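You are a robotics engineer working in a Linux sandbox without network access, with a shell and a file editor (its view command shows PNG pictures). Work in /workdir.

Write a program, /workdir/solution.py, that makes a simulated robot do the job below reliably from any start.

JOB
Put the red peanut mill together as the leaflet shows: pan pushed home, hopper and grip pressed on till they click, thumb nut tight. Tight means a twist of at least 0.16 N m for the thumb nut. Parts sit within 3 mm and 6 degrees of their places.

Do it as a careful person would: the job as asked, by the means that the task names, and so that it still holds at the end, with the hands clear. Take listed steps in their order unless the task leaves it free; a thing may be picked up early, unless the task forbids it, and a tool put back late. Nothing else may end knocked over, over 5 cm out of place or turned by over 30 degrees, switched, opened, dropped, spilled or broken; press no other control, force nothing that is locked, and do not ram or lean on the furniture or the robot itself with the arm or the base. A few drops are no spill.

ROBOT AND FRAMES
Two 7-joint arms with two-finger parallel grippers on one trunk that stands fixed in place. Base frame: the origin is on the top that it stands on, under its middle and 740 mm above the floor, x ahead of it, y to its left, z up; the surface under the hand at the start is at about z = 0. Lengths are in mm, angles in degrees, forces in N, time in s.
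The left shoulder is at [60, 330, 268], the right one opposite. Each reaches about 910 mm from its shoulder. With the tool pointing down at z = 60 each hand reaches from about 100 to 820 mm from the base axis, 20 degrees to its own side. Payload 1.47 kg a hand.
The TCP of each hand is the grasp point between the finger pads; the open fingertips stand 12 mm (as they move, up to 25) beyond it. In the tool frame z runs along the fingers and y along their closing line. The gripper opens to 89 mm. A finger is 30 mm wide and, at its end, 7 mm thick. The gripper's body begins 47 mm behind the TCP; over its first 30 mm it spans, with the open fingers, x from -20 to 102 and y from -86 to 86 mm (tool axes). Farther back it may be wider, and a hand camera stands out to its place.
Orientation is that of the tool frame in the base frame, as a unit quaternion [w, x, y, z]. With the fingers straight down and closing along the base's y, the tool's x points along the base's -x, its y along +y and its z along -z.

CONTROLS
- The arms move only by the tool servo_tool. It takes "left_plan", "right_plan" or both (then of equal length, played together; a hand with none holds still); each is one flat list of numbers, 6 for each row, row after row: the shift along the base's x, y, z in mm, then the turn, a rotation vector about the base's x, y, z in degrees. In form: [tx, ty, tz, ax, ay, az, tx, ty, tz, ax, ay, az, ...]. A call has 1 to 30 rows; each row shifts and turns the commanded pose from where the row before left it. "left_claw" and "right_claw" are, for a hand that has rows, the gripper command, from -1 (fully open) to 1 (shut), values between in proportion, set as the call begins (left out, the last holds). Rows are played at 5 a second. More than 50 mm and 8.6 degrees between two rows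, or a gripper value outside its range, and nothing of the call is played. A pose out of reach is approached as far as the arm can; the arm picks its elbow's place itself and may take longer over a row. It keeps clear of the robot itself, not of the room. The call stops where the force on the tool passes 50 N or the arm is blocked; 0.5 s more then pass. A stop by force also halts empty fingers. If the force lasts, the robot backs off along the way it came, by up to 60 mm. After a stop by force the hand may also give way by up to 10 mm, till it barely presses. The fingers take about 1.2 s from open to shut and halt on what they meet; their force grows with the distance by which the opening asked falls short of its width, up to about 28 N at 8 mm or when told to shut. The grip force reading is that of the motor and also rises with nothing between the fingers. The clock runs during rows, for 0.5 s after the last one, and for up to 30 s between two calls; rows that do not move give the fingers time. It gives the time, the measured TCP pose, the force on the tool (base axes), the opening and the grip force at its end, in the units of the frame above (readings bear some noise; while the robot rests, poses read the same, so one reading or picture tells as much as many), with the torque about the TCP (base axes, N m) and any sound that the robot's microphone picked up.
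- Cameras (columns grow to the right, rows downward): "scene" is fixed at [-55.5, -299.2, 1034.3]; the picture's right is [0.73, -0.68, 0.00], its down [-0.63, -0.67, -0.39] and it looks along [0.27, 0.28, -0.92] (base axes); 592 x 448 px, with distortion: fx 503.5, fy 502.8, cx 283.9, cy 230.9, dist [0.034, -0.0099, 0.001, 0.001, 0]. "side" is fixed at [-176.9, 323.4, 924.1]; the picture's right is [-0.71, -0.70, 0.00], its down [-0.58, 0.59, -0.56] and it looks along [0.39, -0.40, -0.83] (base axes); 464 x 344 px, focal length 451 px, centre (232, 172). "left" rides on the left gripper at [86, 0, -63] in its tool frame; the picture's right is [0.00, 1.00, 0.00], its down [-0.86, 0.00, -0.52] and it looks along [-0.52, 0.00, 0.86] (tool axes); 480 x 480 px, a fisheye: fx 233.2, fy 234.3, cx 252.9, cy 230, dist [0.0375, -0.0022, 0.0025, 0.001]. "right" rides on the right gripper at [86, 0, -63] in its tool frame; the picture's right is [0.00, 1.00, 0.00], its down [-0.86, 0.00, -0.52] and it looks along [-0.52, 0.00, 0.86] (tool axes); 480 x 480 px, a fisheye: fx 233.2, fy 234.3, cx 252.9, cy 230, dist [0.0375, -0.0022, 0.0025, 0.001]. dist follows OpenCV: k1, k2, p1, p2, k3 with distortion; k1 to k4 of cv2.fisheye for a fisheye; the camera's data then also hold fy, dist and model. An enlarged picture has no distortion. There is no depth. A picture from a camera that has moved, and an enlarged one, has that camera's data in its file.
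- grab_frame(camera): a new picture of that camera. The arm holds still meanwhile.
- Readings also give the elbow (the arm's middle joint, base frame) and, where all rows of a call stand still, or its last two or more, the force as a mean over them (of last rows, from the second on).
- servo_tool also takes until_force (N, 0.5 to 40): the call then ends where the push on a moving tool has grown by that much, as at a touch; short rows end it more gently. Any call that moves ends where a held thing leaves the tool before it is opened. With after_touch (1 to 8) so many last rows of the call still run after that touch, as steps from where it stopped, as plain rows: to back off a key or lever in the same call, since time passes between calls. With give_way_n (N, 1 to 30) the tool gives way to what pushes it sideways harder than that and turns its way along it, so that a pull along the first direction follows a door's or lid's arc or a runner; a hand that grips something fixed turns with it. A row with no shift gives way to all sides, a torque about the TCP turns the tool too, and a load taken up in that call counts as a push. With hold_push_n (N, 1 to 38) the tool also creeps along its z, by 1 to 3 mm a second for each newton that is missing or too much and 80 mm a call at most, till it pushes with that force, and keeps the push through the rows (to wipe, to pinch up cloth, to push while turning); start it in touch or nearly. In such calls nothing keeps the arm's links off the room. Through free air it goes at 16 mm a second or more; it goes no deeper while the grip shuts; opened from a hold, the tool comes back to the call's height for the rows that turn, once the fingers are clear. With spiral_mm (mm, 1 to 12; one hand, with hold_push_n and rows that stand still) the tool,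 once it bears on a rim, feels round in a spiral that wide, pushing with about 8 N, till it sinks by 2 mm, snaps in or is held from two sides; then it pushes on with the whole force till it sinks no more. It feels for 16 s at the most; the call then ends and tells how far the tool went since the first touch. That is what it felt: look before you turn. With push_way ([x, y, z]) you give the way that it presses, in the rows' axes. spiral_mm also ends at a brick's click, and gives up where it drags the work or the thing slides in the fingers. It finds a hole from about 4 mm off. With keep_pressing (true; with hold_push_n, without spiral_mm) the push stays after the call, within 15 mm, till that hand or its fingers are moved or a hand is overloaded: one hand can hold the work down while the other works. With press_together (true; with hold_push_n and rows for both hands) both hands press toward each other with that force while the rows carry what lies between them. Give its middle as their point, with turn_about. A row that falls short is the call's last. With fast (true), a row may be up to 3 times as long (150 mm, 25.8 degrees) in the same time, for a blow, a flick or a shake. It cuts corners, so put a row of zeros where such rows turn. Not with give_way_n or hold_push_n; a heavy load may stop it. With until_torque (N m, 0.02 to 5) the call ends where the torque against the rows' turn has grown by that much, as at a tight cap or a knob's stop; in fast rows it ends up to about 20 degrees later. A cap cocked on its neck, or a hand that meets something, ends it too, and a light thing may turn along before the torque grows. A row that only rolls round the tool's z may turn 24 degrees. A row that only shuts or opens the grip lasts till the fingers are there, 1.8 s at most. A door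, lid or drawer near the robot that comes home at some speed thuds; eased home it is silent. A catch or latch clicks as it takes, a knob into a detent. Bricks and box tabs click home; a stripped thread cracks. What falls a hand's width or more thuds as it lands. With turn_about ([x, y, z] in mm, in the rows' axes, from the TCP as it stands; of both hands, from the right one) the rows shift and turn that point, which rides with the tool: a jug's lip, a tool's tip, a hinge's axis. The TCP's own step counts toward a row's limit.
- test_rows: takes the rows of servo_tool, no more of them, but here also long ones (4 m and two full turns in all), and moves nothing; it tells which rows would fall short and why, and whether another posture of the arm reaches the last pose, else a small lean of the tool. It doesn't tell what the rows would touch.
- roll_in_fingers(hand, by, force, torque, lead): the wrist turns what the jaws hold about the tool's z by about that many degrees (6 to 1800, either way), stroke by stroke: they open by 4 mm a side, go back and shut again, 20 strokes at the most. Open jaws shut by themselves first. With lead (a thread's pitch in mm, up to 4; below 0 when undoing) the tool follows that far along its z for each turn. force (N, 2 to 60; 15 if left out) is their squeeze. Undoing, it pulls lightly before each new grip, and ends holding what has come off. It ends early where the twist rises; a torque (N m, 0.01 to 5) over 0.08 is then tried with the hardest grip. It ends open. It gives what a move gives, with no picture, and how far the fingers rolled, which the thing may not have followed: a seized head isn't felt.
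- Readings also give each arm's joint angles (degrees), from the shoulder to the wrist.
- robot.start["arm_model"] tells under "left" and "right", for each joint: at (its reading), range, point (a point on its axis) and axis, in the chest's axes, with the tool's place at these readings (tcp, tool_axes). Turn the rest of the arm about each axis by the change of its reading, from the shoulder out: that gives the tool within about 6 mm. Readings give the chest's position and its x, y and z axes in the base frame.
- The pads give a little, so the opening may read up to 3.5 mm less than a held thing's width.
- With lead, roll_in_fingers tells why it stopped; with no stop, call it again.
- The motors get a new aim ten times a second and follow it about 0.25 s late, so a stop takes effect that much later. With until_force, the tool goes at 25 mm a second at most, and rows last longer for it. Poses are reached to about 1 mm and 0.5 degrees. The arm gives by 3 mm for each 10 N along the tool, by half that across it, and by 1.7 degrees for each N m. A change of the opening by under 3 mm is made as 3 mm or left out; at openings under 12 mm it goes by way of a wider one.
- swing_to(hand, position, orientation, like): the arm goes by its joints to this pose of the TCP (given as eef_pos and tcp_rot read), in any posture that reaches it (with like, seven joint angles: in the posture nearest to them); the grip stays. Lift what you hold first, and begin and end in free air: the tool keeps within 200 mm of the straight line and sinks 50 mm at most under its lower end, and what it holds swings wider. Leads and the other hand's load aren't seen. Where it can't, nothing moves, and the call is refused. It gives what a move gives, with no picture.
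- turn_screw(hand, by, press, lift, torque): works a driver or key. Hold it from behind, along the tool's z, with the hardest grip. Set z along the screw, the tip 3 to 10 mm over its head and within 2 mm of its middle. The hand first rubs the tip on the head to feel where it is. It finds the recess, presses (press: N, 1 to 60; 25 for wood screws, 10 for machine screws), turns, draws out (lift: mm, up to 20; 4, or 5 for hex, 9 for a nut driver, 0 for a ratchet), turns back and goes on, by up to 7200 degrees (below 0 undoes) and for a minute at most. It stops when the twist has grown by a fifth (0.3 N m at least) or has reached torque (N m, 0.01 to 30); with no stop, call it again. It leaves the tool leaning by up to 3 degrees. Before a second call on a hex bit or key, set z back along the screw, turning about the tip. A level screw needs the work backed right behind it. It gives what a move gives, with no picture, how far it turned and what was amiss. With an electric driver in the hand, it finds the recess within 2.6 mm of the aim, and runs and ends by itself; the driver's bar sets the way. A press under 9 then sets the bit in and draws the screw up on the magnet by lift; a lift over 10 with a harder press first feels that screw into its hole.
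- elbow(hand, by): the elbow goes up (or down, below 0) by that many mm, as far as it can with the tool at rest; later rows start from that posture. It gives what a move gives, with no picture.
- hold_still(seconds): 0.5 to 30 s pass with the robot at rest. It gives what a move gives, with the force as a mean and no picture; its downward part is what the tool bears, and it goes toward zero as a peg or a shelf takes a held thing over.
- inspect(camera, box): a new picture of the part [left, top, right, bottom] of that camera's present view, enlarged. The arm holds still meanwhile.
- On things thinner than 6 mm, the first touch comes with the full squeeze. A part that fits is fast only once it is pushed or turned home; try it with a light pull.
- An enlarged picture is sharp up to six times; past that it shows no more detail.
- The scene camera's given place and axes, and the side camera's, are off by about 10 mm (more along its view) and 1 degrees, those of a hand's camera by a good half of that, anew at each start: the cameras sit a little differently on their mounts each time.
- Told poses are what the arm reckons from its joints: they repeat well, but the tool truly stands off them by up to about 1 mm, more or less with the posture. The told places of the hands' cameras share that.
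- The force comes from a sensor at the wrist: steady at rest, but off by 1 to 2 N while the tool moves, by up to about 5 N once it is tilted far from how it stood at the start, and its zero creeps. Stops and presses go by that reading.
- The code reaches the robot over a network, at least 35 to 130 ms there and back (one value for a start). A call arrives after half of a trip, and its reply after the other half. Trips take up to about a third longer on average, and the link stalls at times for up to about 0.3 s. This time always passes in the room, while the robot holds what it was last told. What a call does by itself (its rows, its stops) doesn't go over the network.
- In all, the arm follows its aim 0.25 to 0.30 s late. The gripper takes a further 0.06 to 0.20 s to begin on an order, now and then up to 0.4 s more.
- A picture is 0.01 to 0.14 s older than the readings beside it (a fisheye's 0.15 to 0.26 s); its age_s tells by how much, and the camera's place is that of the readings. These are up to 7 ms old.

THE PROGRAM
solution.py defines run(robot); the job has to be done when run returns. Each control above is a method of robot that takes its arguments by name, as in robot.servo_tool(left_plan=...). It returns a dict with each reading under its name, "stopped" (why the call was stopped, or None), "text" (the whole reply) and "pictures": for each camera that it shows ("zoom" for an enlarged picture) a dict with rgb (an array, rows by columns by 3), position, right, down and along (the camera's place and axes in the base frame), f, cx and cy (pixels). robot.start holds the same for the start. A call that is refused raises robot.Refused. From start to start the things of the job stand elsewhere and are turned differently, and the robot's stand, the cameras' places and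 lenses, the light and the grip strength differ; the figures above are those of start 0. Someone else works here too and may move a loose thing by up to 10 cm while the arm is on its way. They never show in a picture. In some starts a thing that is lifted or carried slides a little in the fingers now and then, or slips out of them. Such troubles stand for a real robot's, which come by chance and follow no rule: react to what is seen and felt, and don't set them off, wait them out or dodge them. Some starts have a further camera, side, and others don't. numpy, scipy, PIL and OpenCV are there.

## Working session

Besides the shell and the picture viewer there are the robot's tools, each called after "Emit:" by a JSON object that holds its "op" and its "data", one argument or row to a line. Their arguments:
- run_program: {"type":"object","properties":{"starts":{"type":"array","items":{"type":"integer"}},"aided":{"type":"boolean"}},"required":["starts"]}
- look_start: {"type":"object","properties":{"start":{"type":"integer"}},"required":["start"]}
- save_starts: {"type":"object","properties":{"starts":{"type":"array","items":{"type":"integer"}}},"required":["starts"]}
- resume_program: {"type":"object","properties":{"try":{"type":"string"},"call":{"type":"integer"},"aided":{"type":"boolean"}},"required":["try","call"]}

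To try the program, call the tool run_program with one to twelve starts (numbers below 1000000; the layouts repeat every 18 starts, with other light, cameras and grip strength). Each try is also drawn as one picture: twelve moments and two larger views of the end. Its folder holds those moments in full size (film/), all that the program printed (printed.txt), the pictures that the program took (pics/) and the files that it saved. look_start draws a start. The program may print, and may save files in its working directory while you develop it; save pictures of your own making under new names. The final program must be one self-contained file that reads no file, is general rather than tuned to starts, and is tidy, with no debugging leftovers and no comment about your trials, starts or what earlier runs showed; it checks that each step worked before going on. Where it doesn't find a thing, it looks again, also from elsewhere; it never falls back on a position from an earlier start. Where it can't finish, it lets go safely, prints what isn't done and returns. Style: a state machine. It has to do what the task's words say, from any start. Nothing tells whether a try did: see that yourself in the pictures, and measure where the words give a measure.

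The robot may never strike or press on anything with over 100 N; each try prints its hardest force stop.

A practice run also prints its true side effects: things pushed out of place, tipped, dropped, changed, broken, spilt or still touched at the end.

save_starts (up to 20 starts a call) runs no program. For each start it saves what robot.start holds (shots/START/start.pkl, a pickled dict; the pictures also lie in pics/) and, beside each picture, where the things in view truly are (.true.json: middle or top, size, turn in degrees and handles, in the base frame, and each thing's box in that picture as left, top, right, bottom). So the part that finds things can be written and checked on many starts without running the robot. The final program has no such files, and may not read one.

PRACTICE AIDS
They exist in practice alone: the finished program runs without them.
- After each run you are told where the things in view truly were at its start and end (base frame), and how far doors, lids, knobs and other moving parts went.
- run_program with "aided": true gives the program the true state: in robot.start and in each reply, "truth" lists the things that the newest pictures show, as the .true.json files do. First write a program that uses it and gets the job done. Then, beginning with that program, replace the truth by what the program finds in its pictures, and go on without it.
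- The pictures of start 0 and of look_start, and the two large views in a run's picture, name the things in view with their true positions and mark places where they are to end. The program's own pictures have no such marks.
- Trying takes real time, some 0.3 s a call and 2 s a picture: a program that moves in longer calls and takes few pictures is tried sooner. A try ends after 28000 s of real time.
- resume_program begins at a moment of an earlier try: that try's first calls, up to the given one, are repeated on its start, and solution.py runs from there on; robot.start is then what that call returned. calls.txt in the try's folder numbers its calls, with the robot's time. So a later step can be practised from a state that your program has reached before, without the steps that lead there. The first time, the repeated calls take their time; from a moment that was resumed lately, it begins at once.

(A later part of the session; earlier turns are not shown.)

```bash
cd /workdir; cat src/i_plan.py
```

```text
# ---------------------------------------------------------------- choosing grasps and ways

ALL_ROUND = tuple(range(0, 360, 15))
GAPE = 14.0
LIFT = 128.0
ENTRY_HEIGHT = 184.0
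CLEAR_HEIGHT = 260.0

# Where the pads may bear on a part: the contact's middle, its half height, the part's width there,
# the headings that the tool may take, and what it costs to hold the part there.
Hold = namedtuple("Hold", "middle span width headings cost")
HOLDS = {"pan": [Hold((0, -17, 22), 12, 14, (90, 270), 0), Hold((0, 14, 20), 15, 52, (90, 270), 0.3),
                 Hold((0, 38, 20), 15, 52, (90, 270), 0.6)],
         "burr": [Hold((0, 0, 18), 5, 51, ALL_ROUND, 0)],
         "auger": [Hold((0, 0, 69), 12, 18.8, ALL_ROUND, 0), Hold((0, 0, 41), 13, 30.6, ALL_ROUND, 2)],
         "hopper": [Hold((0, 0, 42), 14, 59, ALL_ROUND, 0)],
         "cover": [Hold((0, 0, 12), 4.5, 59, ALL_ROUND, 0)],
         "crank": [Hold((0, 0, 5), 5, 29, ALL_ROUND, 0), Hold((35, 0, 5), 5, 14, (0, 180), 0.8)],
         "nut": [Hold((0, 0, 9.5), 5.5, 26.8, ALL_ROUND, 0)],
         "grip": [Hold((0, 0, 27), 3.5, 29, ALL_ROUND, 0)]}

# The turn about its axis after which a part fits again, and how far from its seat it is lined up.
PERIODS = {"pan": 360, "burr": 180, "auger": 15, "hopper": 15, "cover": 15, "crank": 360, "nut": 15, "grip": 15}
GATES = {"pan": (0, -82, 1.5), "burr": (0, 0, 18), "auger": (0, 0, 108), "hopper": (0, 0, 18), "cover": (0, 0, 34),
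         "crank": (0, 0, 25), "nut": (0, 0, 16), "grip": (0, 0, 22)}

# Where the hand may leave a part, from its seat, and what that costs.
STOPS = {"pan": [((0, -short, 1.5), short / 60) for short in (0, 20, 40, 60)], "nut": [((0, 0, 9), 0)]}

# Where fingertips push a part home: the point, the direction, their opening, the tool's headings and its tilts.
Push = namedtuple("Push", "point way opening headings tilts")
PUSHES = {"pan": [Push((0, -30, 17), EY, 0, (0, 90, 180, 270), (-30, -15, 0, 15, 30, 45)),
                  Push((0, -10, 17), EY, 22, (90, 270), (-30, -15, 0, 15, 30))],
          "hopper": [Push((0, 0, 56), -EZ, 46, ALL_ROUND, (0,))], "grip": [Push((0, 0, 38), -EZ, 0, ALL_ROUND, (0,))]}

# How a part may be tilted when it is set down to be taken anew, and what that costs.
TILTS = {0: 0, 15: 3, 30: 6, 90: 9, 180: 15}

Grasp = namedtuple("Grasp", "name pose width")
Option = namedtuple("Option", "cost hand posture way detail")


@functools.cache
def grasp_table(name, hold):
    """Tool poses in the part's frame, with their costs, leans, headings and numbers for their kinds."""
    line = np.linspace(-hold.span, hold.span, 21)
    table = []
    for kind, (lean, aside, depth) in enumerate(itertools.product(
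            range(-165, 181, 15), (0, -7, 7, -12, 12), (1.5, 3, 4.5, 7, 11, 16))):
        tool = tool_down((0, 0, 0), 0, lean) @ shift(aside, 0, depth)
        x, _, z = apply(inv(tool), np.outer(line, EZ)).T
        borne = np.mean(np.clip(np.min([15 - np.abs(x), -z, 38 + z], 0) / 3, 0, 1)) * 2 * hold.span
        if borne > min(5.5, 0.9 * hold.span):
            cost = hold.cost + 8 / borne + abs(aside) / 60 + depth / 100 + (lean > 0) * 0.2
            table += [(pose(hold.middle) @ turn(EZ, yaw) @ tool @ shift(z=-fingertip(hold.width)), cost, lean, yaw, kind)
                      for yaw in hold.headings]
    return [np.array(column) for column in zip(*table)]


def raised(poses, offsets):
    poses = np.array(poses, float)
    poses[..., :3, 3] += offsets
    return poses


def approach(tools):
    """The ways down to some tool poses, the last stretch in the plane of the pads."""
    closing = tools[..., :3, 1]
    near = raised(tools, 50 * unit(EZ - closing[..., 2:] * closing))
    top = np.minimum(tools[..., 2, 3:] + LIFT, np.maximum(tools[..., 2, 3:] + 60, CLEAR_HEIGHT))
    return np.stack([raised(near, EZ * (top - near[..., 2, 3:])), near, tools], -3)


def stations(ways, spacing=30.0):
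    """Poses all along the ways, from their ends back."""
    yield ways[:, -1]
    for leg in reversed(range(ways.shape[1] - 1)):
        a, b = ways[:, leg + 1], ways[:, leg]
        count = int(np.ceil(np.linalg.norm((a - b)[:, :3, 3], axis=1).max(initial=0) / spacing))
        yield from (a + (b - a) * (i + 1) / count for i in range(count))


def tightness(costs, things, poses, balls, least, enough):
    """The costs, raised where the spheres come near the things at any of the poses."""
    extra = np.where(np.isfinite(costs), 0, np.inf)
    for at in poses:
        alive = np.flatnonzero(np.isfinite(extra))
        if len(alive):
            room = room_among(things, carried(at[alive], balls), enough)
            near = (np.maximum(0, enough - room) / (enough - least)) ** 2
            extra[alive] = np.maximum(extra[alive], np.where(room < least, np.inf, near))
    return costs + extra


def gripper_tightness(costs, things, ways, opening):
    costs = tightness(costs, things, stations(ways), pad_balls(opening), 1.0, 3.5)
    return tightness(costs, things, stations(ways), shell_balls(opening), 2, 12)


def grasp_tightness(costs, things, ways, width):
    costs = tightness(costs, things, [ways[:, -1]], pad_balls(width), 0.8, 2.5)
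    return gripper_tightness(costs, things, ways, width + GAPE)


def slant_cost(tools):
    """Fingers that point down are best; they never point upward."""
    down = -tools[:, 2, 2]
    return np.where(down > -0.2, 1.5 * (1 - down), np.inf)


def least_of(labels, costs):
    """For each entry, the least cost among those with its label."""
    least = np.full(labels.max() + 1, np.inf)
    np.minimum.at(least, labels, costs)
    return least[labels]


def leading(labels, costs, count):
    """Whether each entry is among the cheapest few of those with its label."""
    order = np.lexsort((costs, labels))
    rank = np.empty(len(order), int)
    rank[order] = np.arange(len(order)) - np.searchsorted(labels[order], labels[order])
    return (rank < count) & np.isfinite(costs)


def cheapest(options):
    return sorted(options, key=lambda option: option.cost)


class Planner:
    def __init__(self, arms, world):
        self.arms, self.world = arms, world

    def shared_reach(self, hand, ways, costs, attitudes, things):
        """The costs with the arm's strain, worked out once for each attitude of the tool."""
        alive = np.flatnonzero(np.isfinite(costs))
        _, first, back = np.unique(attitudes[alive], return_index=True, return_inverse=True)
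        costs = costs.copy()
        costs[alive] += reach(self.arms[hand], ways[alive[first]], things)[0][back]
        return costs

    def options(self, hands, ways, costs, things, details, most=48):
        """The cheapest of some ways that an arm can follow."""
        best = np.argsort(costs)[:min(most, np.isfinite(costs).sum())]
        return cheapest(Option(costs[i] + strain, hand, posture, ways[i], details[i]) for hand in hands
                        for i, strain, posture in zip(best, *reach(self.arms[hand], ways[best], things))
                        if strain < np.inf)

    def seating(self, name):
        """The part's paths into the mill with their costs; the crank is turned to its heading once it is on."""
        seat = self.world.seat(name)
        gate = seat @ pose(GATES[name])
        entry = raised(gate, EZ * (ENTRY_HEIGHT - gate[2, 3]))
        return [(self.world.mill @ np.array([entry, gate, seat @ pose(stop)] + [SEATS[name]] * (name == "crank")), cost)
                for stop, cost in STOPS.get(name, [((0, 0, 0), 0)])]

    def lifting_costs(self, name, place, ways, width, costs):
        """What it costs to come down on a part and to lift it."""
        own = [(BODIES[name], place)]
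        costs = tightness(costs + slant_cost(ways[:, -1]), own, [ways[:, -1]], pad_balls(width), -1.3, -1)
        costs = grasp_tightness(costs, self.world.things(name), ways, width)
        return tightness(costs, own, stations(ways), gripper_balls(width + GAPE), 2, 4)

    def fitting_costs(self, name, path, grasps, width, costs):
        """What it costs to bring a part along a path into the mill and to draw the hand away."""
        ways, things = path @ grasps[:, None], self.world.things(name)
        costs = costs + slant_cost(ways[:, -1])
        if name == "nut":
            costs[(grasps[:, 2, 2] > -0.998) | (np.hypot(*grasps[:, :2, 3].T) > 2.5)] = np.inf
        if name == "pan" and len(path) > 1:
            rest = [(body, at) for body, at in things if body is not BODIES["mill"]]
            costs += tightness(np.zeros(1), rest, stations(path[None]), body_balls(BODIES[name]), 2, 6)
            costs = gripper_tightness(costs, things, approach(ways[:, -1]), width + GAPE)
        return ways, grasp_tightness(costs, things, ways, width)

    def picks(self, name, place, paths):
        """Ways to pick a part up with a grasp in which it can be brought along one of the paths."""
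        return cheapest(option for hold in HOLDS[name] for option in self.picks_at(name, place, paths, hold))

    def picks_at(self, name, place, paths, hold):
        things = self.world.things(name)
        grasps, priors, leans, yaws, kinds = grasp_table(name, hold)
        attitudes, twins = leans * 360 + yaws, kinds * 360 + yaws % PERIODS[name]
        ways, kept = approach(place @ grasps), True

        def wanted(costs):
            return np.where(np.isfinite(least_of(twins, costs)), 0, np.inf)

        # The first round weighs only the ways' ends, and keeps the best few grasps of each attitude.
        for start in (2, 0):
            costs = self.lifting_costs(name, place, ways[:, start:], hold.width, np.where(kept, priors, np.inf))
            fittings = [self.fitting_costs(name, path[start:], grasps, hold.width, wanted(costs) + cost)
                        for path, cost in paths]
            kept = leading(attitudes, costs + least_of(twins, np.min([each for _, each in fittings], 0)), 2)
        for hand in HANDS:
            total = self.shared_reach(hand, ways, np.where(kept, costs, np.inf), attitudes, things)
            total += least_of(twins, np.min([self.shared_reach(hand, inward, each + wanted(total), attitudes, things)
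                                             for inward, each in fittings], 0))
            total[~leading(attitudes, total, 1)] = np.inf
            picking = reach(self.arms[hand], ways[best := np.argsort(total)[:16]], things)
            yield from (Option(total[i], hand, posture, ways[i], Grasp(name, grasps[i], hold.width))
                        for i, strain, posture in zip(best, *picking) if total[i] + strain < np.inf)

    def detours(self, name, place, surcharge):
        """Ways to pick a part up just to set it down better; the less the tool leans against it the better."""
        found = []
        for hold in HOLDS[name]:
            grasps, priors, leans, yaws, _ = grasp_table(name, hold)
            ways, kept = approach(place @ grasps), True
            for start, count in ((2, 2), (0, 1)):
                costs = np.where(kept, priors + np.abs(leans) / 25 + surcharge, np.inf)
                costs = self.lifting_costs(name, place, ways[:, start:], hold.width, costs)
                kept = leading(leans * 360 + yaws, costs, count)
            found += self.options(HANDS, ways, np.where(kept, costs, np.inf), self.world.things(name),
                                  [Grasp(name, grasp, hold.width) for grasp in grasps], 250)
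        return cheapest(found)

    def fittings(self, hand, grasp):
        """Ways to bring the held part into the mill."""
        name, found = grasp.name, []
        turns = np.array([turn(EZ, spin) for spin in range(0, 360, PERIODS[name])])
        for path, cost in self.seating(name):
            ways, costs = self.fitting_costs(name, path, turns @ grasp.pose, grasp.width, cost)
            found += self.options([hand], ways, costs, self.world.things(name), path @ turns[:, None])
        return cheapest(found)

    def free_spots(self, hand, body):
        """A few places on the board that are roomy and easy for a hand to reach."""
        things = [thing for thing in self.world.things() if thing[0] not in FLOOR[:2]]
        spots = apply(self.world.board, [(x, y, BOARD_TOP) for x in range(-260, 261, 20) for y in range(-100, 101, 20)])
        crowding = 60 - room_among(things, np.c_[spots, np.full(len(spots), body.radius)][:, None], 60)
        costs = crowding / 25 + np.linalg.norm(spots[:, :2] - (350, 150 * side(hand)), axis=1) / 150
        for _ in range(2):
            yield spots[best := costs.argmin()], costs[best]
            costs[np.linalg.norm(spots - spots[best], axis=1) < 100] = np.inf

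    def set_downs(self, hand, grasp):
        """Ways to set the held part down on the board, as nearly upright as the grasp allows."""
        body, things, paths, costs = BODIES[grasp.name], self.world.things(grasp.name), [], []
        tall = body.high[2] > 1.2 * (body.high - body.low)[0]
        for (spot, crowding), tilt, sign in itertools.product(self.free_spots(hand, body), TILTS, (1, -1)):
            lean = turn(grasp.pose[:3, 1] * (1, 1, 0), sign * tilt) @ pose(-body.centre)
            lowest = apply(lean, np.vstack([body.creases[:, :3], body_balls(body)[:, :3]]))[:, 2].min()
            paths += [[pose(spot + (height - lowest) * EZ) @ turn(EZ, yaw) @ lean for height in (LIFT, 20, 0)]
                      for yaw in ALL_ROUND]
            costs += [np.inf if tall and tilt == 30 else crowding + TILTS[tilt]] * len(ALL_ROUND)
        paths = np.array(paths)
        ways = paths @ grasp.pose
        costs = tightness(costs + slant_cost(ways[:, -1]), [thing for thing in things if thing[0] not in FLOOR[:2]],
                          [paths[:, -1]], body_balls(body), 3, 15)
        return self.options([hand], ways, grasp_tightness(costs, things, ways, grasp.width), things, paths, 100)

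    def pushes(self, name, short):
        """Ways to push a part home, or nearer to it, that stands short of its seat."""
        seat, things, found = self.world.mill @ self.world.seat(name), self.world.things(name), []
        for push, left in itertools.product(PUSHES[name], (0, 15, 35)[:1 + (short > 25) + (short > 45)]):
            tools = np.array([pose(push.point) @ turn(EX, tilt) @ tool_down((0, 0, 0), yaw) @
                              shift(z=-fingertip(push.opening)) for tilt in push.tilts for yaw in push.headings])
            for _ in range(20):
                overlap = -room_among([(BODIES[name], UPRIGHT)], carried(tools, pad_balls(push.opening)))
                tools = raised(tools, -np.outer(np.maximum(0, overlap), push.way))
            ready, end = (seat @ raised(tools, -push.way * back) for back in (short + 7, left))
            ways = np.concatenate([approach(ready)[:, ::2], end[:, None]], 1)
            costs = gripper_tightness(slant_cost(ready) / 3 + left / 15, things, ways, push.opening)
            costs = tightness(costs, [(BODIES[name], UPRIGHT)], [tools], shell_balls(push.opening), 2, 6)
            found += self.options(HANDS, ways, costs, things, [(push.opening, left)] * len(ways))
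        return cheapest(found)
```

```bash
cd /workdir; cat src/j_work.py src/k_job.py
```

```text
# ---------------------------------------------------------------- handling parts

TOUCH = 7.0


class Worker(Scout):
    """Takes hold of parts, measures them against the mill and moves them near other things."""

    def __init__(self, rig, world):
        super().__init__(rig, world)
        self.exits = {hand: [] for hand in HANDS}

    def swept(self, option):
        arm = self.rig.arms[option.hand]
        return whole_arm(arm, arm.solve(option.way, option.posture, 12)[0]).reshape(-1, 4)

    def begin(self, options, opening=None):
        """Takes an arm to the start of the first of the options that it has a way to."""
        tried = []
        for option in options:
            hand = option.hand
            if any(hand == each.hand and np.abs(option.posture - each.posture).max() < 25 for each in tried):
                continue
            if opening and abs(opening(option) - self.rig.opening(hand)) > 2:
                self.rig.jaws(hand, opening(option))
            free = room_between(self.swept(option)[None], self.arm_balls(other(hand)))[0] > 40
            if free and self.travel(hand, option.posture):
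                return option
            if self.retire(other(hand)) or (self.retire(hand) and self.retire(other(hand))):
                if self.travel(hand, option.posture):
                    return option
            tried.append(option)
            if len(tried) == 8:
                break
        raise Trouble("no way was found")

    def creep(self, hand, goal):
        """Goes straight to a pose until something is touched; tells whether that stopped the hand short."""
        return self.rig.move(hand, goal, 25, until_force=TOUCH) and gap(self.rig.tool(hand), goal)[0] > 2

    def ease(self, hand, goals, way, limit):
        """Goes through poses a small step apart, yielding to side forces, until the hand pushes along the
        way with the limit or something snaps in; tells whether that happened."""
        rig, aside = self.rig, np.zeros(3)
        zero, rig.heard = rig.force(hand), ""
        for goal in goals:
            stopped = rig.move(hand, raised(goal, aside), 25, until_force=limit + 4)
            force = rig.force(hand) - zero
            if stopped or -force @ way > limit or "snap" in rig.heard:
                return True
            across = force - (force @ way) * way
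            aside += 0.1 * across * (np.linalg.norm(across) > 1.5)
        return False

    def withdraw(self, hand):
        """Goes back out by the way that the hand came in."""
        while self.exits[hand]:
            goal = self.exits[hand].pop()
            if all(self.rig.move(hand, goal, until_force=15) for _ in range(2)):
                raise Trouble(f"the {hand} hand was caught on its way out")

    def let_go(self, hand):
        grasp, self.load[hand] = self.load[hand], None
        self.rig.jaws(hand, grasp.width + GAPE)
        self.withdraw(hand)

    def holding(self, hand):
        return self.load[hand] is not None and -5 < self.rig.opening(hand) - self.load[hand].width < 3

    def check_hold(self, hand):
        if not self.holding(hand):
            raise Trouble(f"the {self.load[hand].name} isn't in the {hand} hand")

    def held(self, hand):
        return self.rig.tool(hand) @ inv(self.load[hand].pose)

    def confirm(self, hand, name, place):
        """Where a part lies, by a look from the hand that is about to take it."""
        body, things = BODIES[name], self.world.things(name)
        views = [self.rig.look(hand, apply(place, body.centre), body.radius + 15)]
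        fit = best_fit(body, [place], views, (2.5, 2.5, 0.4, 0.7, 0.7, 2.5), things)
        if fit.points < 60:
            return place
        if fit.score < 0.42:
            rival = best_fit(body, [place], views, (12, 12, 0.4, 0.7, 0.7, 12), things)
            if fit.score < 0.25 or rival.score > fit.score + 0.08:
                raise Trouble(f"the {name} isn't where it was")
        return fit.pose

    def take(self, options, place):
        """Shuts a hand on a part; tells which hand."""
        option = self.begin(options, lambda option: option.detail.width + GAPE)
        hand, grasp = option.hand, option.detail
        self.exits[hand] = []
        for station in (1, 2):
            place = self.confirm(hand, grasp.name, place)
            way = approach(place @ grasp.pose)
            self.exits[hand].append(way[station - 1])
            if self.creep(hand, way[station]):
                raise Trouble(f"the {hand} hand met something on its way to the {grasp.name}")
        self.rig.jaws(hand, 0)
        self.load[hand] = grasp
        self.check_hold(hand)
        return hand

    def watch(self, hand, point, tool, shun, front):
        """Sets the other hand's camera where it sees a point from another side than this hand's will."""
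        own = unit((tool @ self.rig.mounts[hand])[:3, 3] - point)

        def dislike(eyes):
            lines = unit(eyes - point)
            return (4 * (lines @ own) ** 2 + 6 * (lines @ tool[:3, 1]) ** 2 + 2 * lines[:, 2] +
                    8 * np.maximum(0, 0.2 - lines @ front) + np.linalg.norm(eyes - point, axis=1) / 100)

        return self.aim(other(hand), point, [260, 320, 400], [30, 47, 62], dislike, shun)

    def anchor(self, views, point, name, place):
        """Sets the cameras' poses right by the mill as their views show it, the named part aside."""
        world, part = self.world, [(BODIES[name], place)]
        found = [(view, Fit(world.assembly(name), world.mill, [view], (1.5, 1.5, 1, 0.2, 0.2, 0.5), part,
                            apply(inv(world.mill), point))) for view in views]
        sure = [fit for _, fit in found if fit.points > 150]
        drifts = [np.hypot(*(apply(fit.pose @ inv(world.mill), point) - point)[:2]) for fit in sure if fit.score > 0.25]
        if sure and max(drifts, default=np.inf) > 3.5:
            raise Moved("the mill isn't where it was")
        if len(sure) == 2 and min(fit.score for fit in sure) > 0.3:
            world.mill = level(blend(sure[0].pose, sure[1].pose, 0.5), BOARD_TOP)
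        for view, fit in found:
            if fit.score > 0.25:
                view.camera = world.mill @ inv(fit.pose) @ view.camera
        if "crank" in world.seats and name in ("nut", "grip") and len(views) > 1:
            others = [thing for thing in world.mounted(name) if thing[0] is not BODIES["crank"]] + part
            fit = best_fit(BODIES["crank"], [world.mill @ world.seats["crank"]], views, (0.6, 0.6, 0.6, 1, 1.2, 3),
                           others, pivot=np.zeros(3), play=0.2, frame=world.mill)
            if fit.score < 0.25:
                raise Moved("the crank isn't as it was")
            world.turn_crank(inv(world.mill) @ fit.pose)

    def measure(self, hand, cameras, point, radius, at_mill):
        """Finds out how the part sits in the hand."""
        self.check_hold(hand)
        grasp, held = self.load[hand], self.held(hand)
        views = [self.rig.look(camera, point, radius) for camera in cameras]
        if at_mill:
            self.anchor(views, point, grasp.name, held)
        tool = self.rig.tool(hand)

        def fitted(pivots, spread):
            guesses = [tool @ turn(EY, pivot, (0, 0, 12)) @ inv(grasp.pose) for pivot in pivots]
            return best_fit(BODIES[grasp.name], guesses, views, spread, self.world.things(grasp.name),
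                            pivot=apply(grasp.pose, (0, 0, 12)), play=0.2, frame=tool)

        fit = fitted([0], (2.5, 1.2, 2.5, 1.5, 4, 1.5))
        if fit.score < 0.42:
            rival = fitted([0, -15, 15, -30, 30], (5, 1.2, 5, 2, 7, 2))
            fit = rival if rival.score > fit.score + 0.04 else fit
        if fit.score < 0.25:
            raise Trouble(f"the {grasp.name} wasn't made out in the {hand} hand")
        self.load[hand] = grasp._replace(pose=inv(fit.pose) @ tool)

    def swivel(self, hand):
        """Turns the held crank about the rod till it points as the leaflet shows."""
        world = self.world
        for _ in range(4):
            start, off = self.rig.tool(hand), heading((inv(world.mill) @ self.held(hand))[:3, 0])
            if abs(off) > 0.8:
                spins = np.linspace(0, -off, 2 + int(abs(off) / 4))[1:]
                self.ease(hand, [turn(EZ, spin, world.mill[:3, 3]) @ start for spin in spins], -EZ, 8)
        world.square = 0.0
        world.turn_crank(SEATS["crank"] @ turn(EZ, heading((inv(world.mill) @ self.held(hand))[:3, 0])))
        self.exits[hand] = [shift(z=55) @ self.rig.tool(hand)]

    def screw_down(self, hand):
        """Rolls the held nut on until it is tight; tells whether it is."""
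        for _ in range(6):
            reply = self.rig.call("roll_in_fingers", hand=hand, by=1800, lead=1.0, torque=0.25, force=20)
            self.rig.aims[hand], self.rig.settled = self.rig.tool(hand), False
            self.exits[hand] = [shift(z=55) @ self.rig.tool(hand)]
            if reply["stopped"]:
                return "torque asked for" in reply["stopped"]
        return False


# ---------------------------------------------------------------- the job

ORDER = ("pan", "burr", "auger", "hopper", "cover", "crank", "nut", "grip")
CLICKS = ("hopper", "grip")
CATCH = 1.5
TOLERANCE = 2.2
MOST_SETBACKS = 10
MOST_REPEATS = 25

# The parts that have to be felt home, and how far short of their seats they can be worked on.
SLACK = {"pan": 65, "hopper": 6, "nut": 12, "grip": 8}


def inward(name):
    """The way that a part goes in, in the frame of its seat."""
    return EY if name == "pan" else -EZ


class Job(Worker):
    """The state machine: each state does one step, checks it and returns the next state."""

    def __init__(self, robot):
        super().__init__(Rig(robot), World())
        self.planner = Planner(self.rig.arms, self.world)
        self.felt, self.last_seen, self.reviewed = set(), {}, False
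        self.setbacks, self.repeats = Counter(), Counter()
        self.part = self.hand = self.path = None
        self.cameras = []

    def run(self):
        state = self.survey
        while state:
            state = self.advance(state)

    def advance(self, state):
        try:
            self.repeats[self.part, state.__name__] += 1
            if self.repeats[self.part, state.__name__] > MOST_REPEATS and state != self.give_up:
                return self.give_up
            return state()
        except Trouble as trouble:
            print(f"{self.part or 'bench'}, {state.__name__}: {trouble}")
            self.setbacks[self.part] += 1
            if self.setbacks[self.part] >= MOST_SETBACKS:
                return self.give_up
            return self.follow_mill if isinstance(trouble, Moved) else self.recover

    # ---- what the states share

    def seat(self):
        return self.world.mill @ self.world.seat(self.part)

    def short(self, name):
        """How far a part that is in the mill stands short of its seat."""
        return -(inv(self.world.seat(name)) @ self.world.seats[name])[:3, 3] @ inward(name)

    def done(self, name):
        if name not in self.world.seats or self.short(name) > TOLERANCE:
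            return False
        if name == "crank":
            return abs(heading(self.world.seats[name][:3, 0])) < 3.2
        return name in self.felt or name not in SLACK

    def front(self):
        """The side from which the part is best seen in the mill, if there is one."""
        return -self.world.mill[:3, 1] * (self.part == "pan")

    def tool_for(self, station):
        """The tool's pose that brings the held part to a station of its path, which is given from its seat."""
        return self.seat() @ station @ self.load[self.hand].pose

    def focus(self, station):
        return apply(self.seat() @ station, (0, 45, 20) if self.part == "pan" else (0, 0, 0))

    def bring(self, options, at_mill):
        """Takes the held part to the start of a path, and measures there how it sits in the hand."""
        name, hand, grasp = self.part, self.hand, self.load[self.hand]
        option = self.begin(options)
        self.check_hold(hand)
        self.path = inv(self.seat()) @ option.detail
        watched = self.watch(hand, self.focus(self.path[1]), option.way[1], self.swept(option), self.front() * at_mill)
        self.cameras = [hand] + [other(hand)] * watched
        point = apply(self.held(hand), BODIES[name].centre) - 45 * EZ
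        self.measure(hand, self.cameras, point, 125, at_mill)
        slid, turned = gap(self.load[hand].pose, grasp.pose)
        if slid > 5 or turned > 7:
            raise Trouble("it has shifted in the fingers")

    def line_up(self, station):
        """Brings the held part to a station, as the cameras see it."""
        for _ in range(3):
            before = self.tool_for(station)
            self.measure(self.hand, self.cameras, self.focus(station), 75, True)
            shifted, turned = gap(self.tool_for(station), before)
            if shifted > 6 or turned > 7:
                raise Trouble("it has shifted in the fingers")
            self.creep(self.hand, self.tool_for(station))
            if shifted < 1 and turned < 1.5:
                break

    def sits(self, views, point, shorts, spread):
        """Looks for the part at some distances short of its seat; tells whether it is in the mill as it should be.

        If it is seen there but askew, it is noted as a loose part.
        """
        name, world, way = self.part, self.world, inward(self.part)
        self.anchor(views, point, name, self.seat() @ pose(-way * shorts[0]))
        spins = [heading(world.seats[name][:3, 0]) - world.square] if name == "crank" and name in world.seats else [0]
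        guesses = [self.seat() @ pose(-way * short) @ turn(EZ, spin) for short in shorts for spin in spins]
        fit = best_fit(BODIES[name], guesses, views, np.r_[1 + 2 * np.abs(way), 2, 2, 2] * spread,
                       world.mounted(name), frame=self.seat(), play=0.2)
        off = inv(self.seat()) @ fit.pose
        short = -off[:3, 3] @ way
        world.loose.pop(name, None)
        if fit.score < 0.3:
            return False
        if (np.linalg.norm(np.cross(off[:3, 3], way)) > 2.5 or angle(off[:3, 2], EZ) > 5.5 or
                short > SLACK.get(name, TOLERANCE)):
            world.loose[name] = fit.pose
            return False
        if short > TOLERANCE:
            self.felt.discard(name)
        world.seats[name] = world.seat(name) @ pose(-way * short * (name in SLACK and name not in self.felt))
        if name == "crank":
            world.square = 0.0
            world.turn_crank(inv(world.mill) @ fit.pose)
        return True

    def take_in_place(self):
        """Takes hold of the part where it sits in the mill."""
        place = self.world.mill @ self.world.seats[self.part]
        path = np.array([place, place, self.seat() if self.part == "crank" else place])
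        hand = self.take(self.planner.picks(self.part, place, [(path, 0)]), place)
        self.cameras = [hand]
        return hand

    def free_hands(self):
        """Takes the hands out into free air; they keep only a loose part that they still hold."""
        for hand, load in self.load.items():
            if load and (not self.holding(hand) or load.name in self.world.seats):
                self.last_seen[load.name] = apply(self.held(hand), BODIES[load.name].centre)
                self.let_go(hand)
            self.withdraw(hand)

    # ---- the states

    def survey(self):
        """Finds the mill, the furniture and the parts, and calibrates the cameras on the mill."""
        world = self.world
        world.mill = None
        shots = self.sweep()
        views = [view for _, _, view in shots]
        world.mill = find_mill(views, world.assembly())
        if world.mill is None:
            raise Trouble("the mill wasn't found")
        for hand in HANDS:
            self.calibrate(hand)
        for hand, tool, view in shots:
            view.camera = tool @ self.rig.mounts[hand]
        chart = Chart(views)
        world.board, world.leaflet = find_furniture(chart, views, world.mounted())
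        for name in RESTS:
            self.locate(name, views, chart)
        return self.choose

    def choose(self):
        """Goes on with the first part that isn't done."""
        self.part = next((name for name in ORDER if not self.done(name)), None)
        if self.part is None:
            return self.review
        if self.part in self.world.seats:
            return {"crank": self.straighten, "nut": self.tighten}.get(self.part, self.press)
        if self.part not in self.world.loose:
            return self.seek
        return self.gauge if self.part == "crank" else self.pick

    def seek(self):
        """Looks for the part round the place where it was last seen, then all over the bench."""
        for views in self.searches(self.last_seen.pop(self.part, None)):
            if self.locate(self.part, views, Chart(views), 4 + self.setbacks[self.part]):
                return self.choose
        raise Trouble("it wasn't found")

    def gauge(self):
        """Finds how the auger's square is turned."""
        auger = self.world.mill @ SEATS["auger"]
        views = self.close_views(apply(auger, SQUARE.centre), 25)
        fit = best_fit(SQUARE, [auger @ turn(EZ, spin) for spin in range(0, 90, 15)], views,
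                       (1, 1, 0.7, 0.2, 0.2, 7), self.world.mounted("auger"))
        if fit.score < 0.25:
            raise Moved("the auger's square wasn't made out")
        self.world.square = wrap(heading((inv(auger) @ fit.pose)[:3, 0]), 90)
        return self.carry if any(self.load.values()) else self.pick

    def pick(self):
        """Takes the part so that it can go into the mill or, failing that, be set down in a better place."""
        name, place = self.part, self.world.loose[self.part]
        options = self.planner.picks(name, place, self.planner.seating(name))
        if not options or options[0].cost > 7 or self.setbacks[name]:
            options = cheapest(options + self.planner.detours(name, place, 3 + 3 * self.repeats[name, "set_down"]))
        self.last_seen[name] = apply(place, BODIES[name].centre)
        self.hand = self.take(options, place)
        del self.world.loose[name]
        self.withdraw(self.hand)
        self.check_hold(self.hand)
        return self.carry

    def carry(self):
        """Brings the part over the mill, if it is held so that it can go in."""
        options = self.planner.fittings(self.hand, self.load[self.hand])
        if not options or options[0].cost > 6 + 3 * self.repeats[self.part, "set_down"]:
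            return self.set_down
        self.bring(options, True)
        return self.insert

    def set_down(self):
        """Stands the part on a free spot, to be taken anew."""
        self.bring(self.planner.set_downs(self.hand, self.load[self.hand]), False)
        hand, (above, near, spot) = self.hand, self.path
        self.exits[hand] = [self.tool_for(above)]
        if self.creep(hand, self.tool_for(near)):
            raise Trouble("the spot to set it down on isn't free")
        self.ease(hand, [shift(z=height) @ self.tool_for(spot) for height in (8, 4, 2, 0, -2, -4)], -EZ, 2)
        place = self.held(hand)
        self.let_go(hand)
        self.last_seen[self.part] = apply(place, BODIES[self.part].centre)
        if (found := self.examine(self.part, place)) is not None:
            self.world.loose[self.part] = found
        return self.choose

    def insert(self):
        """Lines the part up just short of its place and eases it in."""
        hand, name, way, (entry, gate, stop, *_) = self.hand, self.part, inward(self.part), self.path
        length = back = (stop - gate)[:3, 3] @ way
        self.exits[hand] = [self.tool_for(entry)]
        if self.creep(hand, self.tool_for(gate)):
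            raise Trouble("it met something on its way to the mill")
        self.exits[hand].append(self.tool_for(gate))
        for across, along in (0, 0), (0, 0), *arc(0.8, count=4):
            self.line_up(raised(stop, -way * back))
            aim = raised(stop, across * EX + along * np.cross(way, EX))
            steps = [d for d in np.arange(-1, back - 1, 2)[::-1] if d < 7 or d > length - 17 or d % 16 == 15]
            self.ease(hand, [self.tool_for(raised(aim, -way * d)) for d in steps], self.seat()[:3, :3] @ way, 3)
            self.check_hold(hand)
            short = (stop - inv(self.seat()) @ self.held(hand))[:3, 3] @ way
            if short < 1.5 + CATCH * (name in CLICKS):
                break
            back = min(length, short + 4)
            self.creep(hand, self.tool_for(raised(stop, -way * back)))
        else:
            raise Trouble("it wouldn't go in")
        self.exits[hand] = [shift(z=(entry - stop)[2, 3]) @ self.rig.tool(hand)]
        self.world.seats[name] = self.world.seat(name) @ pose(way * (way @ stop[:3, 3]))
        self.felt.discard(name)
        if name == "crank":
            self.swivel(hand)
        if name == "nut" and self.screw_down(hand):
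            self.felt.add(name)
            self.world.seats[name] = SEATS[name]
        self.let_go(hand)
        return self.verify

    def verify(self):
        """Looks at the part in the mill from where the hands are and, in doubt, from better places."""
        name, world = self.part, self.world
        short = self.short(name) if name in world.seats else 0
        point = apply(self.seat(), (0, -short, 20) if name == "pan" else BODIES[name].centre)
        cameras, self.cameras = self.cameras, []
        if cameras and self.sits([self.rig.look(hand, point, 80) for hand in cameras], point, [short], 1):
            return self.choose
        shorts = [short, *np.arange(0, np.abs(GATES[name]).max(), 9)]
        if self.sits(self.close_views(point, 90, self.front()), point, shorts, 2.5):
            return self.choose
        world.seats.pop(name, None)
        self.last_seen[name] = point
        print(f"The {name} doesn't sit in its place.")
        return self.choose

    def press(self):
        """Pushes the pan home, or presses the hopper or the grip on till it clicks."""
        name, world = self.part, self.world
        option = self.begin(self.planner.pushes(name, max(0, self.short(name))), lambda option: option.detail[0])
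        hand, (above, ready, end), left = option.hand, option.way, option.detail[1]
        way, point = unit((end - ready)[:3, 3]), self.seat()[:3, 3]
        self.anchor([self.rig.look(hand, point, 100)], point, name, world.mill @ world.seats[name])
        self.exits[hand] = [above]
        if self.creep(hand, ready):
            raise Trouble(f"the {hand} hand met something on its way to push")
        self.exits[hand].append(ready)
        self.creep(hand, raised(end, -4 * way))
        goals = [raised(end, way * d) for d in ([0] if left else np.arange(-2, 16, 1.5))]
        touched = self.ease(hand, goals, way, 28 if name in CLICKS else 4)
        missing = (end - self.rig.tool(hand))[:3, 3] @ way
        self.withdraw(hand)
        if missing > 3 or not (touched or left):
            raise Trouble("it wasn't felt to go home")
        world.seats[name] = world.seat(name) @ pose(-inward(name) * left)
        if not left and (name not in CLICKS or "snap" in self.rig.heard or self.repeats[name, "press"] > 2):
            self.felt.add(name)
        self.cameras = [hand]
        return self.verify

    def straighten(self):
        """Takes the crank where it sits and turns it to its heading; the nut has to be tried again after that."""
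        hand = self.take_in_place()
        self.felt.discard("nut")
        self.swivel(hand)
        self.let_go(hand)
        return self.verify

    def tighten(self):
        """Takes the nut where it sits and rolls it on."""
        hand = self.take_in_place()
        if not self.screw_down(hand):
            raise Trouble("it didn't get tight")
        self.felt.add("nut")
        self.world.seats["nut"] = SEATS["nut"]
        self.let_go(hand)
        return self.verify

    def review(self):
        """Makes sure that the later steps haven't shaken the pan out, and takes the hands clear."""
        if not self.reviewed:
            self.part, self.reviewed = "pan", True
            return self.verify
        for hand in HANDS:
            self.retire(hand)
        print("The mill is assembled.")

    def recover(self):
        """Gets the hands free and goes on from what they hold."""
        self.free_hands()
        self.cameras = []
        if self.world.leaflet is None:
            return self.survey
        if any(self.load.values()):
            return self.gauge if self.part == "crank" else self.carry
        if self.part is None:
            return self.choose
        self.world.loose.pop(self.part, None)
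        last = self.last_seen.get(self.part)
        at_mill = last is not None and np.hypot(*(last - self.seat()[:3, 3])[:2]) < (100 if self.part == "pan" else 45)
        return self.verify if at_mill or self.part in self.world.seats else self.choose

    def follow_mill(self):
        """Finds the mill anew, and how its crank is turned."""
        self.free_hands()
        world, last = self.world, self.world.mill
        world.mill = None
        try:
            found = (find_mill(views, world.assembly()) for views in self.searches(last[:3, 3]))
            last = next((place for place in found if place is not None), last)
        finally:
            world.mill = last
        views = self.close_views(apply(last, (0, 0, 90)), 125)
        fit = Fit(world.assembly(), last, views, (4, 4, 0.7, 0.2, 0.2, 2))
        if fit.score < 0.3:
            raise Moved("the mill wasn't found")
        world.mill = level(fit.pose, BOARD_TOP)
        if "crank" in world.seats:
            guesses = [world.mill @ turn(EZ, spin) @ world.seats["crank"] for spin in range(0, 360, 12)]
            fit = best_fit(BODIES["crank"], guesses, views, (0.6, 0.6, 0.6, 1, 1, 6), world.mounted("crank"),
                           pivot=np.zeros(3))
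            world.turn_crank(inv(world.mill) @ fit.pose)
        return self.recover

    def give_up(self):
        """Sets down what is held, takes the hands clear and tells what is left."""
        with contextlib.suppress(Trouble):
            self.free_hands()
            if any(self.load.values()):
                self.set_down()
        for hand in HANDS:
            with contextlib.suppress(Trouble):
                if self.load[hand]:
                    self.exits[hand] = [self.rig.tool(hand)]
                    self.creep(hand, shift(z=-self.rig.tool(hand)[2, 3]) @ self.rig.tool(hand))
                    self.let_go(hand)
                self.retire(hand)
        print("Not done:", ", ".join(name for name in ORDER if not self.done(name)) or "the last check")


def run(robot):
    Job(robot).run()
```

```bash
cd /workdir; cat src/a_head.py src/b1_shapes.py src/b2_models.py
```

```text
"""Assembles the peanut mill as its leaflet shows.

Lengths are in mm, angles in degrees, poses are 4 x 4 matrices in the robot's base frame.
"""
import contextlib
import functools
import itertools
from collections import Counter, namedtuple

import cv2
import numpy as np
from scipy.linalg import block_diag
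from scipy.ndimage import map_coordinates
from scipy.optimize import least_squares
from scipy.spatial.transform import Rotation

HANDS = ("left", "right")
EX, EY, EZ = np.eye(3)


def other(hand):
    return HANDS[hand == "left"]


def side(hand):
    return 1 if hand == "left" else -1


# ---------------------------------------------------------------- poses

def unit(v):
    v = np.asarray(v, float)
    return v / (np.linalg.norm(v, axis=-1, keepdims=True) + 1e-12)


def pose(position=(0, 0, 0), rotation=None):
    T = np.eye(4)
    T[:3, 3] = position
    if rotation is not None:
        T[:3, :3] = rotation
    return T


def shift(x=0.0, y=0.0, z=0.0):
    return pose((x, y, z))


def turn(axis, degrees, about=(0, 0, 0)):
    R = Rotation.from_rotvec(unit(axis) * degrees, degrees=True).as_matrix()
    return pose(np.asarray(about, float) - R @ about, R)


def inv(T):
    return pose(-T[:3, :3].T @ T[:3, 3], T[:3, :3].T)


def apply(T, points):
    return np.asarray(points, float) @ T[:3, :3].T + T[:3, 3]


def rotvec(R):
    return Rotation.from_matrix(R[..., :3, :3]).as_rotvec(degrees=True)


def twist(x):
    """The pose of a shift and a rotation vector in radians."""
    return pose(x[:3], Rotation.from_rotvec(x[3:6]).as_matrix())


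def angle(a, b):
    return float(np.degrees(np.arccos(np.clip(unit(a) @ unit(b), -1, 1))))


def heading(v):
    return float(np.degrees(np.arctan2(v[1], v[0])))


def wrap(degrees, period=360):
    return (degrees + period / 2) % period - period / 2


def gap(A, B):
    """The distance and the angle between two poses."""
    return (float(np.linalg.norm(A[:3, 3] - B[:3, 3])),
            float(np.linalg.norm(rotvec(A[:3, :3] @ B[:3, :3].T))))


def aligning(a, b, about=(0, 0, 0)):
    """The shortest turn that takes direction a to direction b."""
    axis = np.cross(a, b)
    if np.linalg.norm(axis) < 1e-9:
        axis = np.cross(a, (0.6, 0.48, 0.64))
    return turn(axis, angle(a, b), about)


def blend(A, B, s):
    R = Rotation.from_rotvec(s * rotvec(B[:3, :3] @ A[:3, :3].T), degrees=True).as_matrix()
    return pose(A[:3, 3] + s * (B[:3, 3] - A[:3, 3]), R @ A[:3, :3])


def tool_down(position, yaw=0.0, lean=0.0):
    """Fingers down; the camera looks toward yaw, and the tips lean that way."""
    return pose(position) @ turn(EZ, yaw) @ turn(EY, 180 - lean)


# ---------------------------------------------------------------- solid shapes

SMOOTH = np.cos(np.radians(21))


def arc(radius, start=0.0, end=360.0, centre=(0, 0), count=None):
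    count = count or max(4, int(abs(end - start) / 10) + 1)
    a = np.radians(np.linspace(start, end, count, endpoint=abs(end - start) < 360))
    return np.c_[np.cos(a), np.sin(a)] * radius + centre


def rectangle(x0, x1, y0, y1):
    return np.array([(x0, y0), (x1, y0), (x1, y1), (x0, y1)], float)


def along_loop(loop, spacing):
    """Evenly spaced points of a closed polygon, and its direction there."""
    steps = np.roll(loop, -1, 0) - loop
    ends = np.cumsum(np.linalg.norm(steps, axis=1))
    count = max(4, int(ends[-1] / spacing))
    s = (np.arange(count) + 0.5) * ends[-1] / count
    i = np.searchsorted(ends, s)
    return loop[i] + steps[i] - unit(steps[i]) * (ends[i] - s)[:, None], unit(steps[i])


def corners(loop):
    steps = unit(np.roll(loop, -1, 0) - loop)
    return loop[np.sum(steps * np.roll(steps, 1, 0), 1) < SMOOTH]


class Outline:
    """The signed distance to a flat figure: one polygon less the others."""

    def __init__(self, loops):
        self.loops = [np.asarray(loop, float) for loop in loops]
        self.low, self.high = self.loops[0].min(0) - 12, self.loops[0].max(0) + 12
        self.cell = max(0.2, (self.high - self.low).max() / 700)
        mask = np.zeros(np.ceil((self.high - self.low) / self.cell).astype(int)[::-1] + 1, np.uint8)
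        for i, loop in enumerate(self.loops):
            cv2.fillPoly(mask, [np.round((loop - self.low) / self.cell * 16).astype(np.int32)], int(i == 0), shift=4)
        outside, inside = (cv2.distanceTransform(m, cv2.DIST_L2, 0) for m in (1 - mask, mask))
        self.field = (outside - inside + mask) * self.cell

    def distance(self, uv):
        near = np.clip(uv, self.low, self.high)
        value = map_coordinates(self.field, ((near - self.low) / self.cell).T[::-1], order=1, mode="nearest")
        beyond = np.maximum(np.abs(uv - (self.low + self.high) / 2) - (self.high - self.low) / 2 + 12, 0)
        return np.where(np.any(near != uv, 1), np.maximum(value, np.hypot(*beyond.T)), value)


class Prism:
    def __init__(self, loops, bottom, top, edges=True):
        self.outline, self.bottom, self.top, self.edges = Outline(loops), bottom, top, edges
        self.box = np.r_[self.outline.low + 12, bottom], np.r_[self.outline.high - 12, top]

    def distance(self, p):
        a, b = self.outline.distance(p[:, :2]), np.maximum(self.bottom - p[:, 2], p[:, 2] - self.top)
        return np.where((a > 0) & (b > 0), np.hypot(a, b), np.maximum(a, b))

    def creases(self, spacing):
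        """Rows of a point and the edge's direction."""
        heights = along_loop(np.array([(0, self.bottom), (0, self.top)], float), spacing)[0][:, 1]
        for loop in self.outline.loops:
            points, ways = along_loop(loop, spacing)
            yield from ([*p, z, *w, 0] for z in (self.bottom, self.top) for p, w in zip(points, ways))
            yield from ([*c, z, 0, 0, 1] for c in corners(loop) for z in heights[:len(heights) // 2])

    def contours(self, eye, spacing):
        return np.zeros((0, 6))


class Lathe:
    """A counter-clockwise profile of (radius, height), spun about an upright axis."""

    def __init__(self, profile, centre=(0, 0), edges=True):
        self.profile, self.centre, self.edges = np.array(profile, float), np.array(centre, float), edges
        self.outline = Outline([np.where(self.profile == (0, np.nan), -3, self.profile)])
        radius, top = self.profile.max(0)
        self.box = np.r_[self.centre - radius, self.profile[:, 1].min()], np.r_[self.centre + radius, top]

    def distance(self, p):
        return self.outline.distance(np.c_[np.hypot(*(p[:, :2] - self.centre).T), p[:, 2]])

    def creases(self, spacing):
        for radius, z in corners(self.profile):
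            if radius:
                ring = arc(1, count=max(12, int(2 * np.pi * radius / spacing)))
                yield from ([*(self.centre + radius * c), z, -c[1], c[0], 0] for c in ring)

    def contours(self, eye, spacing):
        """Where the surface turns away from the eye."""
        points, ways = along_loop(self.profile, spacing)
        keep = (points[:, 0] > 0) & (ways[:, 1] > 0.05)
        (r, z), (nz, nr) = points[keep].T, (ways[keep] * (-1, 1)).T
        side = eye[:2] - self.centre
        cos = (nr * r - nz * (eye[2] - z)) / (nr * np.hypot(*side) + 1e-9)
        r, z, nr, nz, cos = (np.tile(v[np.abs(cos) < 1], 2) for v in (r, z, nr, nz, cos))
        a = np.arctan2(side[1], side[0]) + np.arccos(cos) * np.repeat((1, -1), len(cos) // 2)
        out = np.c_[np.cos(a), np.sin(a)]
        p = np.c_[self.centre + out * r[:, None], z]
        rows = [np.c_[p, unit(np.cross(np.c_[out * nr[:, None], nz], p - eye))]]
        steps = unit(np.roll(self.profile, -1, 0) - self.profile)
        for (r, z), below, above in zip(self.profile, np.roll(steps, 1, 0), steps):
            if r and SMOOTH <= below @ above:
                out = arc(1, count=int(2 * np.pi * r / spacing))
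                p = np.c_[self.centre + out * r, np.full(len(out), z)]
                facing = [np.sum(np.c_[out * w[1], np.full(len(out), -w[0])] * (eye - p), 1) for w in (below, above)]
                rows.append(np.c_[p, -out[:, 1], out[:, 0], 0 * p[:, 2]][facing[0] * facing[1] < 0])
        return np.vstack(rows)


def block(x0, x1, y0, y1, z0, z1, edges=True):
    return Prism([rectangle(x0, x1, y0, y1)], z0, z1, edges)


class Body:
    """A union of shapes, with the edges that it shows to a camera."""

    def __init__(self, shapes, spacing=1.5):
        self.shapes, self.spacing = shapes, spacing
        self.low = np.min([s.box[0] for s in shapes], 0)
        self.high = np.max([s.box[1] for s in shapes], 0)
        self.centre, self.radius = (self.low + self.high) / 2, np.linalg.norm(self.high - self.low) / 2
        rows = np.array([row for s in shapes if s.edges for row in s.creases(spacing)], float).reshape(-1, 6)
        a = unit(np.cross(rows[:, 3:], (0.36, 0.48, 0.8)))
        ring = arc(max(0.9, spacing / 4), 3, 363, count=32)
        around = rows[:, None, :3] + ring[:, :1] * a[:, None] + ring[:, 1:] * np.cross(rows[:, 3:], a)[:, None]
        filled = (self.distance(around.reshape(-1, 3), 2) < 0.08).reshape(-1, 32).sum(1)
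        self.creases = rows[(np.abs(filled - 17) > 2) & (filled < 29)]

    def distance(self, p, limit=60.0):
        """The signed distance of points, cut off at the limit."""
        d = np.full(len(p), float(limit))
        close = np.flatnonzero(np.all((p > self.low - limit) & (p < self.high + limit), 1))
        for shape in self.shapes if len(close) else ():
            near = close[np.all((p[close] > shape.box[0] - limit) & (p[close] < shape.box[1] + limit), 1)]
            if len(near):
                d[near] = np.minimum(d[near], shape.distance(p[near]))
        return d

    def hides(self, points, eye, depth=0.35):
        """Whether the body lies between each point and the eye."""
        ways = unit(eye - points)
        middle = np.sum((self.centre - points) * ways, 1)
        half = np.sqrt(np.maximum(0, self.radius ** 2 + middle ** 2 - np.sum((self.centre - points) ** 2, 1)))
        first = np.maximum(middle - half, 0.6)
        last = np.minimum(middle + half, np.linalg.norm(eye - points, axis=1) - 12)
        hit = np.flatnonzero((half > 0) & (last > first))
        s = first[hit, None] + (last - first)[hit, None] * np.linspace(0, 1, 48) ** 1.5
        samples = points[hit, None] + s[..., None] * ways[hit, None]
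        hidden = np.zeros(len(points), bool)
        hidden[hit] = (self.distance(samples.reshape(-1, 3), 1) < -depth).reshape(-1, 48).any(1)
        return hidden

    def edges(self, eye):
        """Rows of a point and a direction, whether they are hidden or not."""
        return np.vstack([self.creases] + [s.contours(eye, self.spacing) for s in self.shapes if s.edges])

# ---------------------------------------------------------------- the mill, its parts and its surroundings
# A part's origin is on its underside, on its axis. The mill's front is its -y.

BOARD_TOP = 8.0
ROD_TOP = 164.5
CRANK_THROW = 75.0


def mill_body():
    plate = np.vstack([arc(14, a, a + 90, c) for a, c in
                       ((0, (48, 41)), (90, (-48, 41)), (180, (-48, -81)), (270, (48, -81)))])
    wall = np.array([(27.3, 36), (27.3, -33), (30.3, -40), (39, -40), (39, 43)])
    outlets = [arc(4.5, centre=c, count=20) for c in arc(14.5, count=4)]
    socket = np.vstack([arc(33, 10.1, 169.9, count=20), arc(26.1, 167.2, 12.8, count=20)])
    return Body([Prism([plate], 0, 10), Prism([np.vstack([wall, wall[::-1] * (-1, 1)])], 10, 54),
                 Prism([rectangle(-39, 39, -40, 43)] + outlets, 54, 62),
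                 Prism([socket], 62, 74), Prism([-socket], 62, 74),
                 Lathe([(0, 62), (3, 62), (3, ROD_TOP - 1), (2, ROD_TOP), (0, ROD_TOP)])], 2.5)


def pan_body():
    outer = [(-26, 0), (26, 0), (26, 72), (23, 75), (-23, 75), (-26, 72)]
    return Body([Prism([outer, rectangle(-23.1, 23.1, 3, 71)], 4, 36), Prism([outer], 0, 4),
                 block(-7, 7, -30, 0, 9, 35)], 2.0)


def auger_body():
    return Body([Lathe([(3.3, 0), (16.2, 0), (17.2, 1), (17.2, 4), (9.4, 24), (9.4, 81.3), (3.3, 81.3)]),
                 Lathe([(3.3, 81), (6.6, 81), (6.6, 91), (3.3, 91)], edges=False),
                 Lathe([(4, 28), (15.3, 28), (15.3, 55), (4, 55)], edges=False)])


def crank_body():
    outline = np.vstack([arc(14.5, 28.9, 331.1, count=30), arc(11, -140.5, 140.5, (CRANK_THROW, 0), count=28)])
    return Body([Prism([outline, rectangle(-6.8, 6.8, -6.8, 6.8)], 0, 10),
                 Lathe([(0, 10), (4, 10), (4, 24.8), (2.8, 26), (0, 26)], (CRANK_THROW, 0))])


BODIES = {
    "mill": mill_body(),
    "pan": pan_body(),
    "burr": Body([Lathe([(18, 0), (24.5, 0), (25.5, 1), (25.5, 22.8), (24.3, 24), (21.4, 24)]),
                  block(24, 33.6, -5, 5, 0, 11.2), block(-33.6, -24, -5, 5, 0, 11.2)]),
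    "auger": auger_body(),
    "hopper": Body([Lathe([(25.9, 0), (29.5, 0), (29.5, 56), (25.9, 56)])], 2.0),
    "cover": Body([Lathe([(10, 0), (24.4, 0), (25.4, 1), (25.4, 7), (29.5, 7), (29.5, 16.5), (28, 18), (10, 18)])]),
    "crank": crank_body(),
    "nut": Body([Lathe([(3.3, 0), (9, 0), (9, 4), (13.4, 4), (13.4, 15), (3.3, 15)])], 1.0),
    "grip": Body([Lathe([(0, 17), (4.3, 17), (4.3, 0), (12, 0), (12, 18), (14.5, 24), (14.5, 30.5), (13.6, 33.2),
                         (12, 35.2), (9.6, 36.6), (6, 38), (0, 38)])], 1.0),
    "board": Body([block(-310, 310, -140, 140, 0, BOARD_TOP)], 12.0),
    "fittings": Body([block(125, 135, 30, 80, BOARD_TOP, 16), block(175, 185, 30, 80, BOARD_TOP, 16),
                      Lathe([(0, BOARD_TOP), (2.8, BOARD_TOP), (2.8, 24), (0, 24)], (215, -70))]),
    "leaflet": Body([Prism([[(0, 0), (193, 0), (150, 263), (146, 265)]], -210, 210)], 12.0),
}

# The square at the auger's top, which takes the crank.
SQUARE = Body([block(-6.5, 6.5, -6.5, 6.5, 81.3, 89.8), block(-5.3, 5.3, -5.3, 5.3, 89, 91)], 0.6)

# The table, the robot's stand and the feet of its arms, in the base frame.
TABLE = Body([block(-90, 900, -900, 900, -40, 0, False)])
STAND = Body([Lathe([(0, 0), (52, 0), (52, 50), (36, 76), (24, 100), (0, 100)]), block(-115, 80, -27, 27, 100, 121),
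              Lathe([(0, 120), (20, 120), (24, 300), (45, 700), (0, 700)], (-14, 0))], 4.0)
FOOT = Body([Lathe([(0, 0), (64, 0), (64, 10), (50, 10), (50, 320), (0, 320)])], 4.0)

# Where each part belongs, in the mill's frame.
SEATS = {"mill": shift(), "pan": shift(0, -39, 10), "burr": shift(z=62), "auger": shift(z=62), "hopper": shift(z=74),
         "cover": shift(z=123), "crank": shift(z=143.3), "nut": shift(z=154), "grip": shift(CRANK_THROW, 0, 154)}


# ---------------------------------------------------------------- the gripper, in the tool's frame

FULL_OPENING = 88.8
FINGER = Body([block(-15.5, 15.5, 0.3, 7.5, -38, 0.3, False), block(-12, 12, 6, 13, -50, -7, False),
               block(-15, 15, 3, 45, -85, -38, False)])
PALM = Body([block(-26, 33, -56, 56, -150, -44, False)])


def fingertip(opening):
    """How far the fingertips stand beyond the TCP."""
    return float(np.sqrt(54.7 ** 2 - (opening / 2 - 9.4) ** 2) - 30)


def gripper_screens(tool, opening):
    finger = shift(0, opening / 2, fingertip(opening))
    return [(FINGER, tool @ finger), (FINGER, tool @ turn(EZ, 180) @ finger), (PALM, tool)]
```

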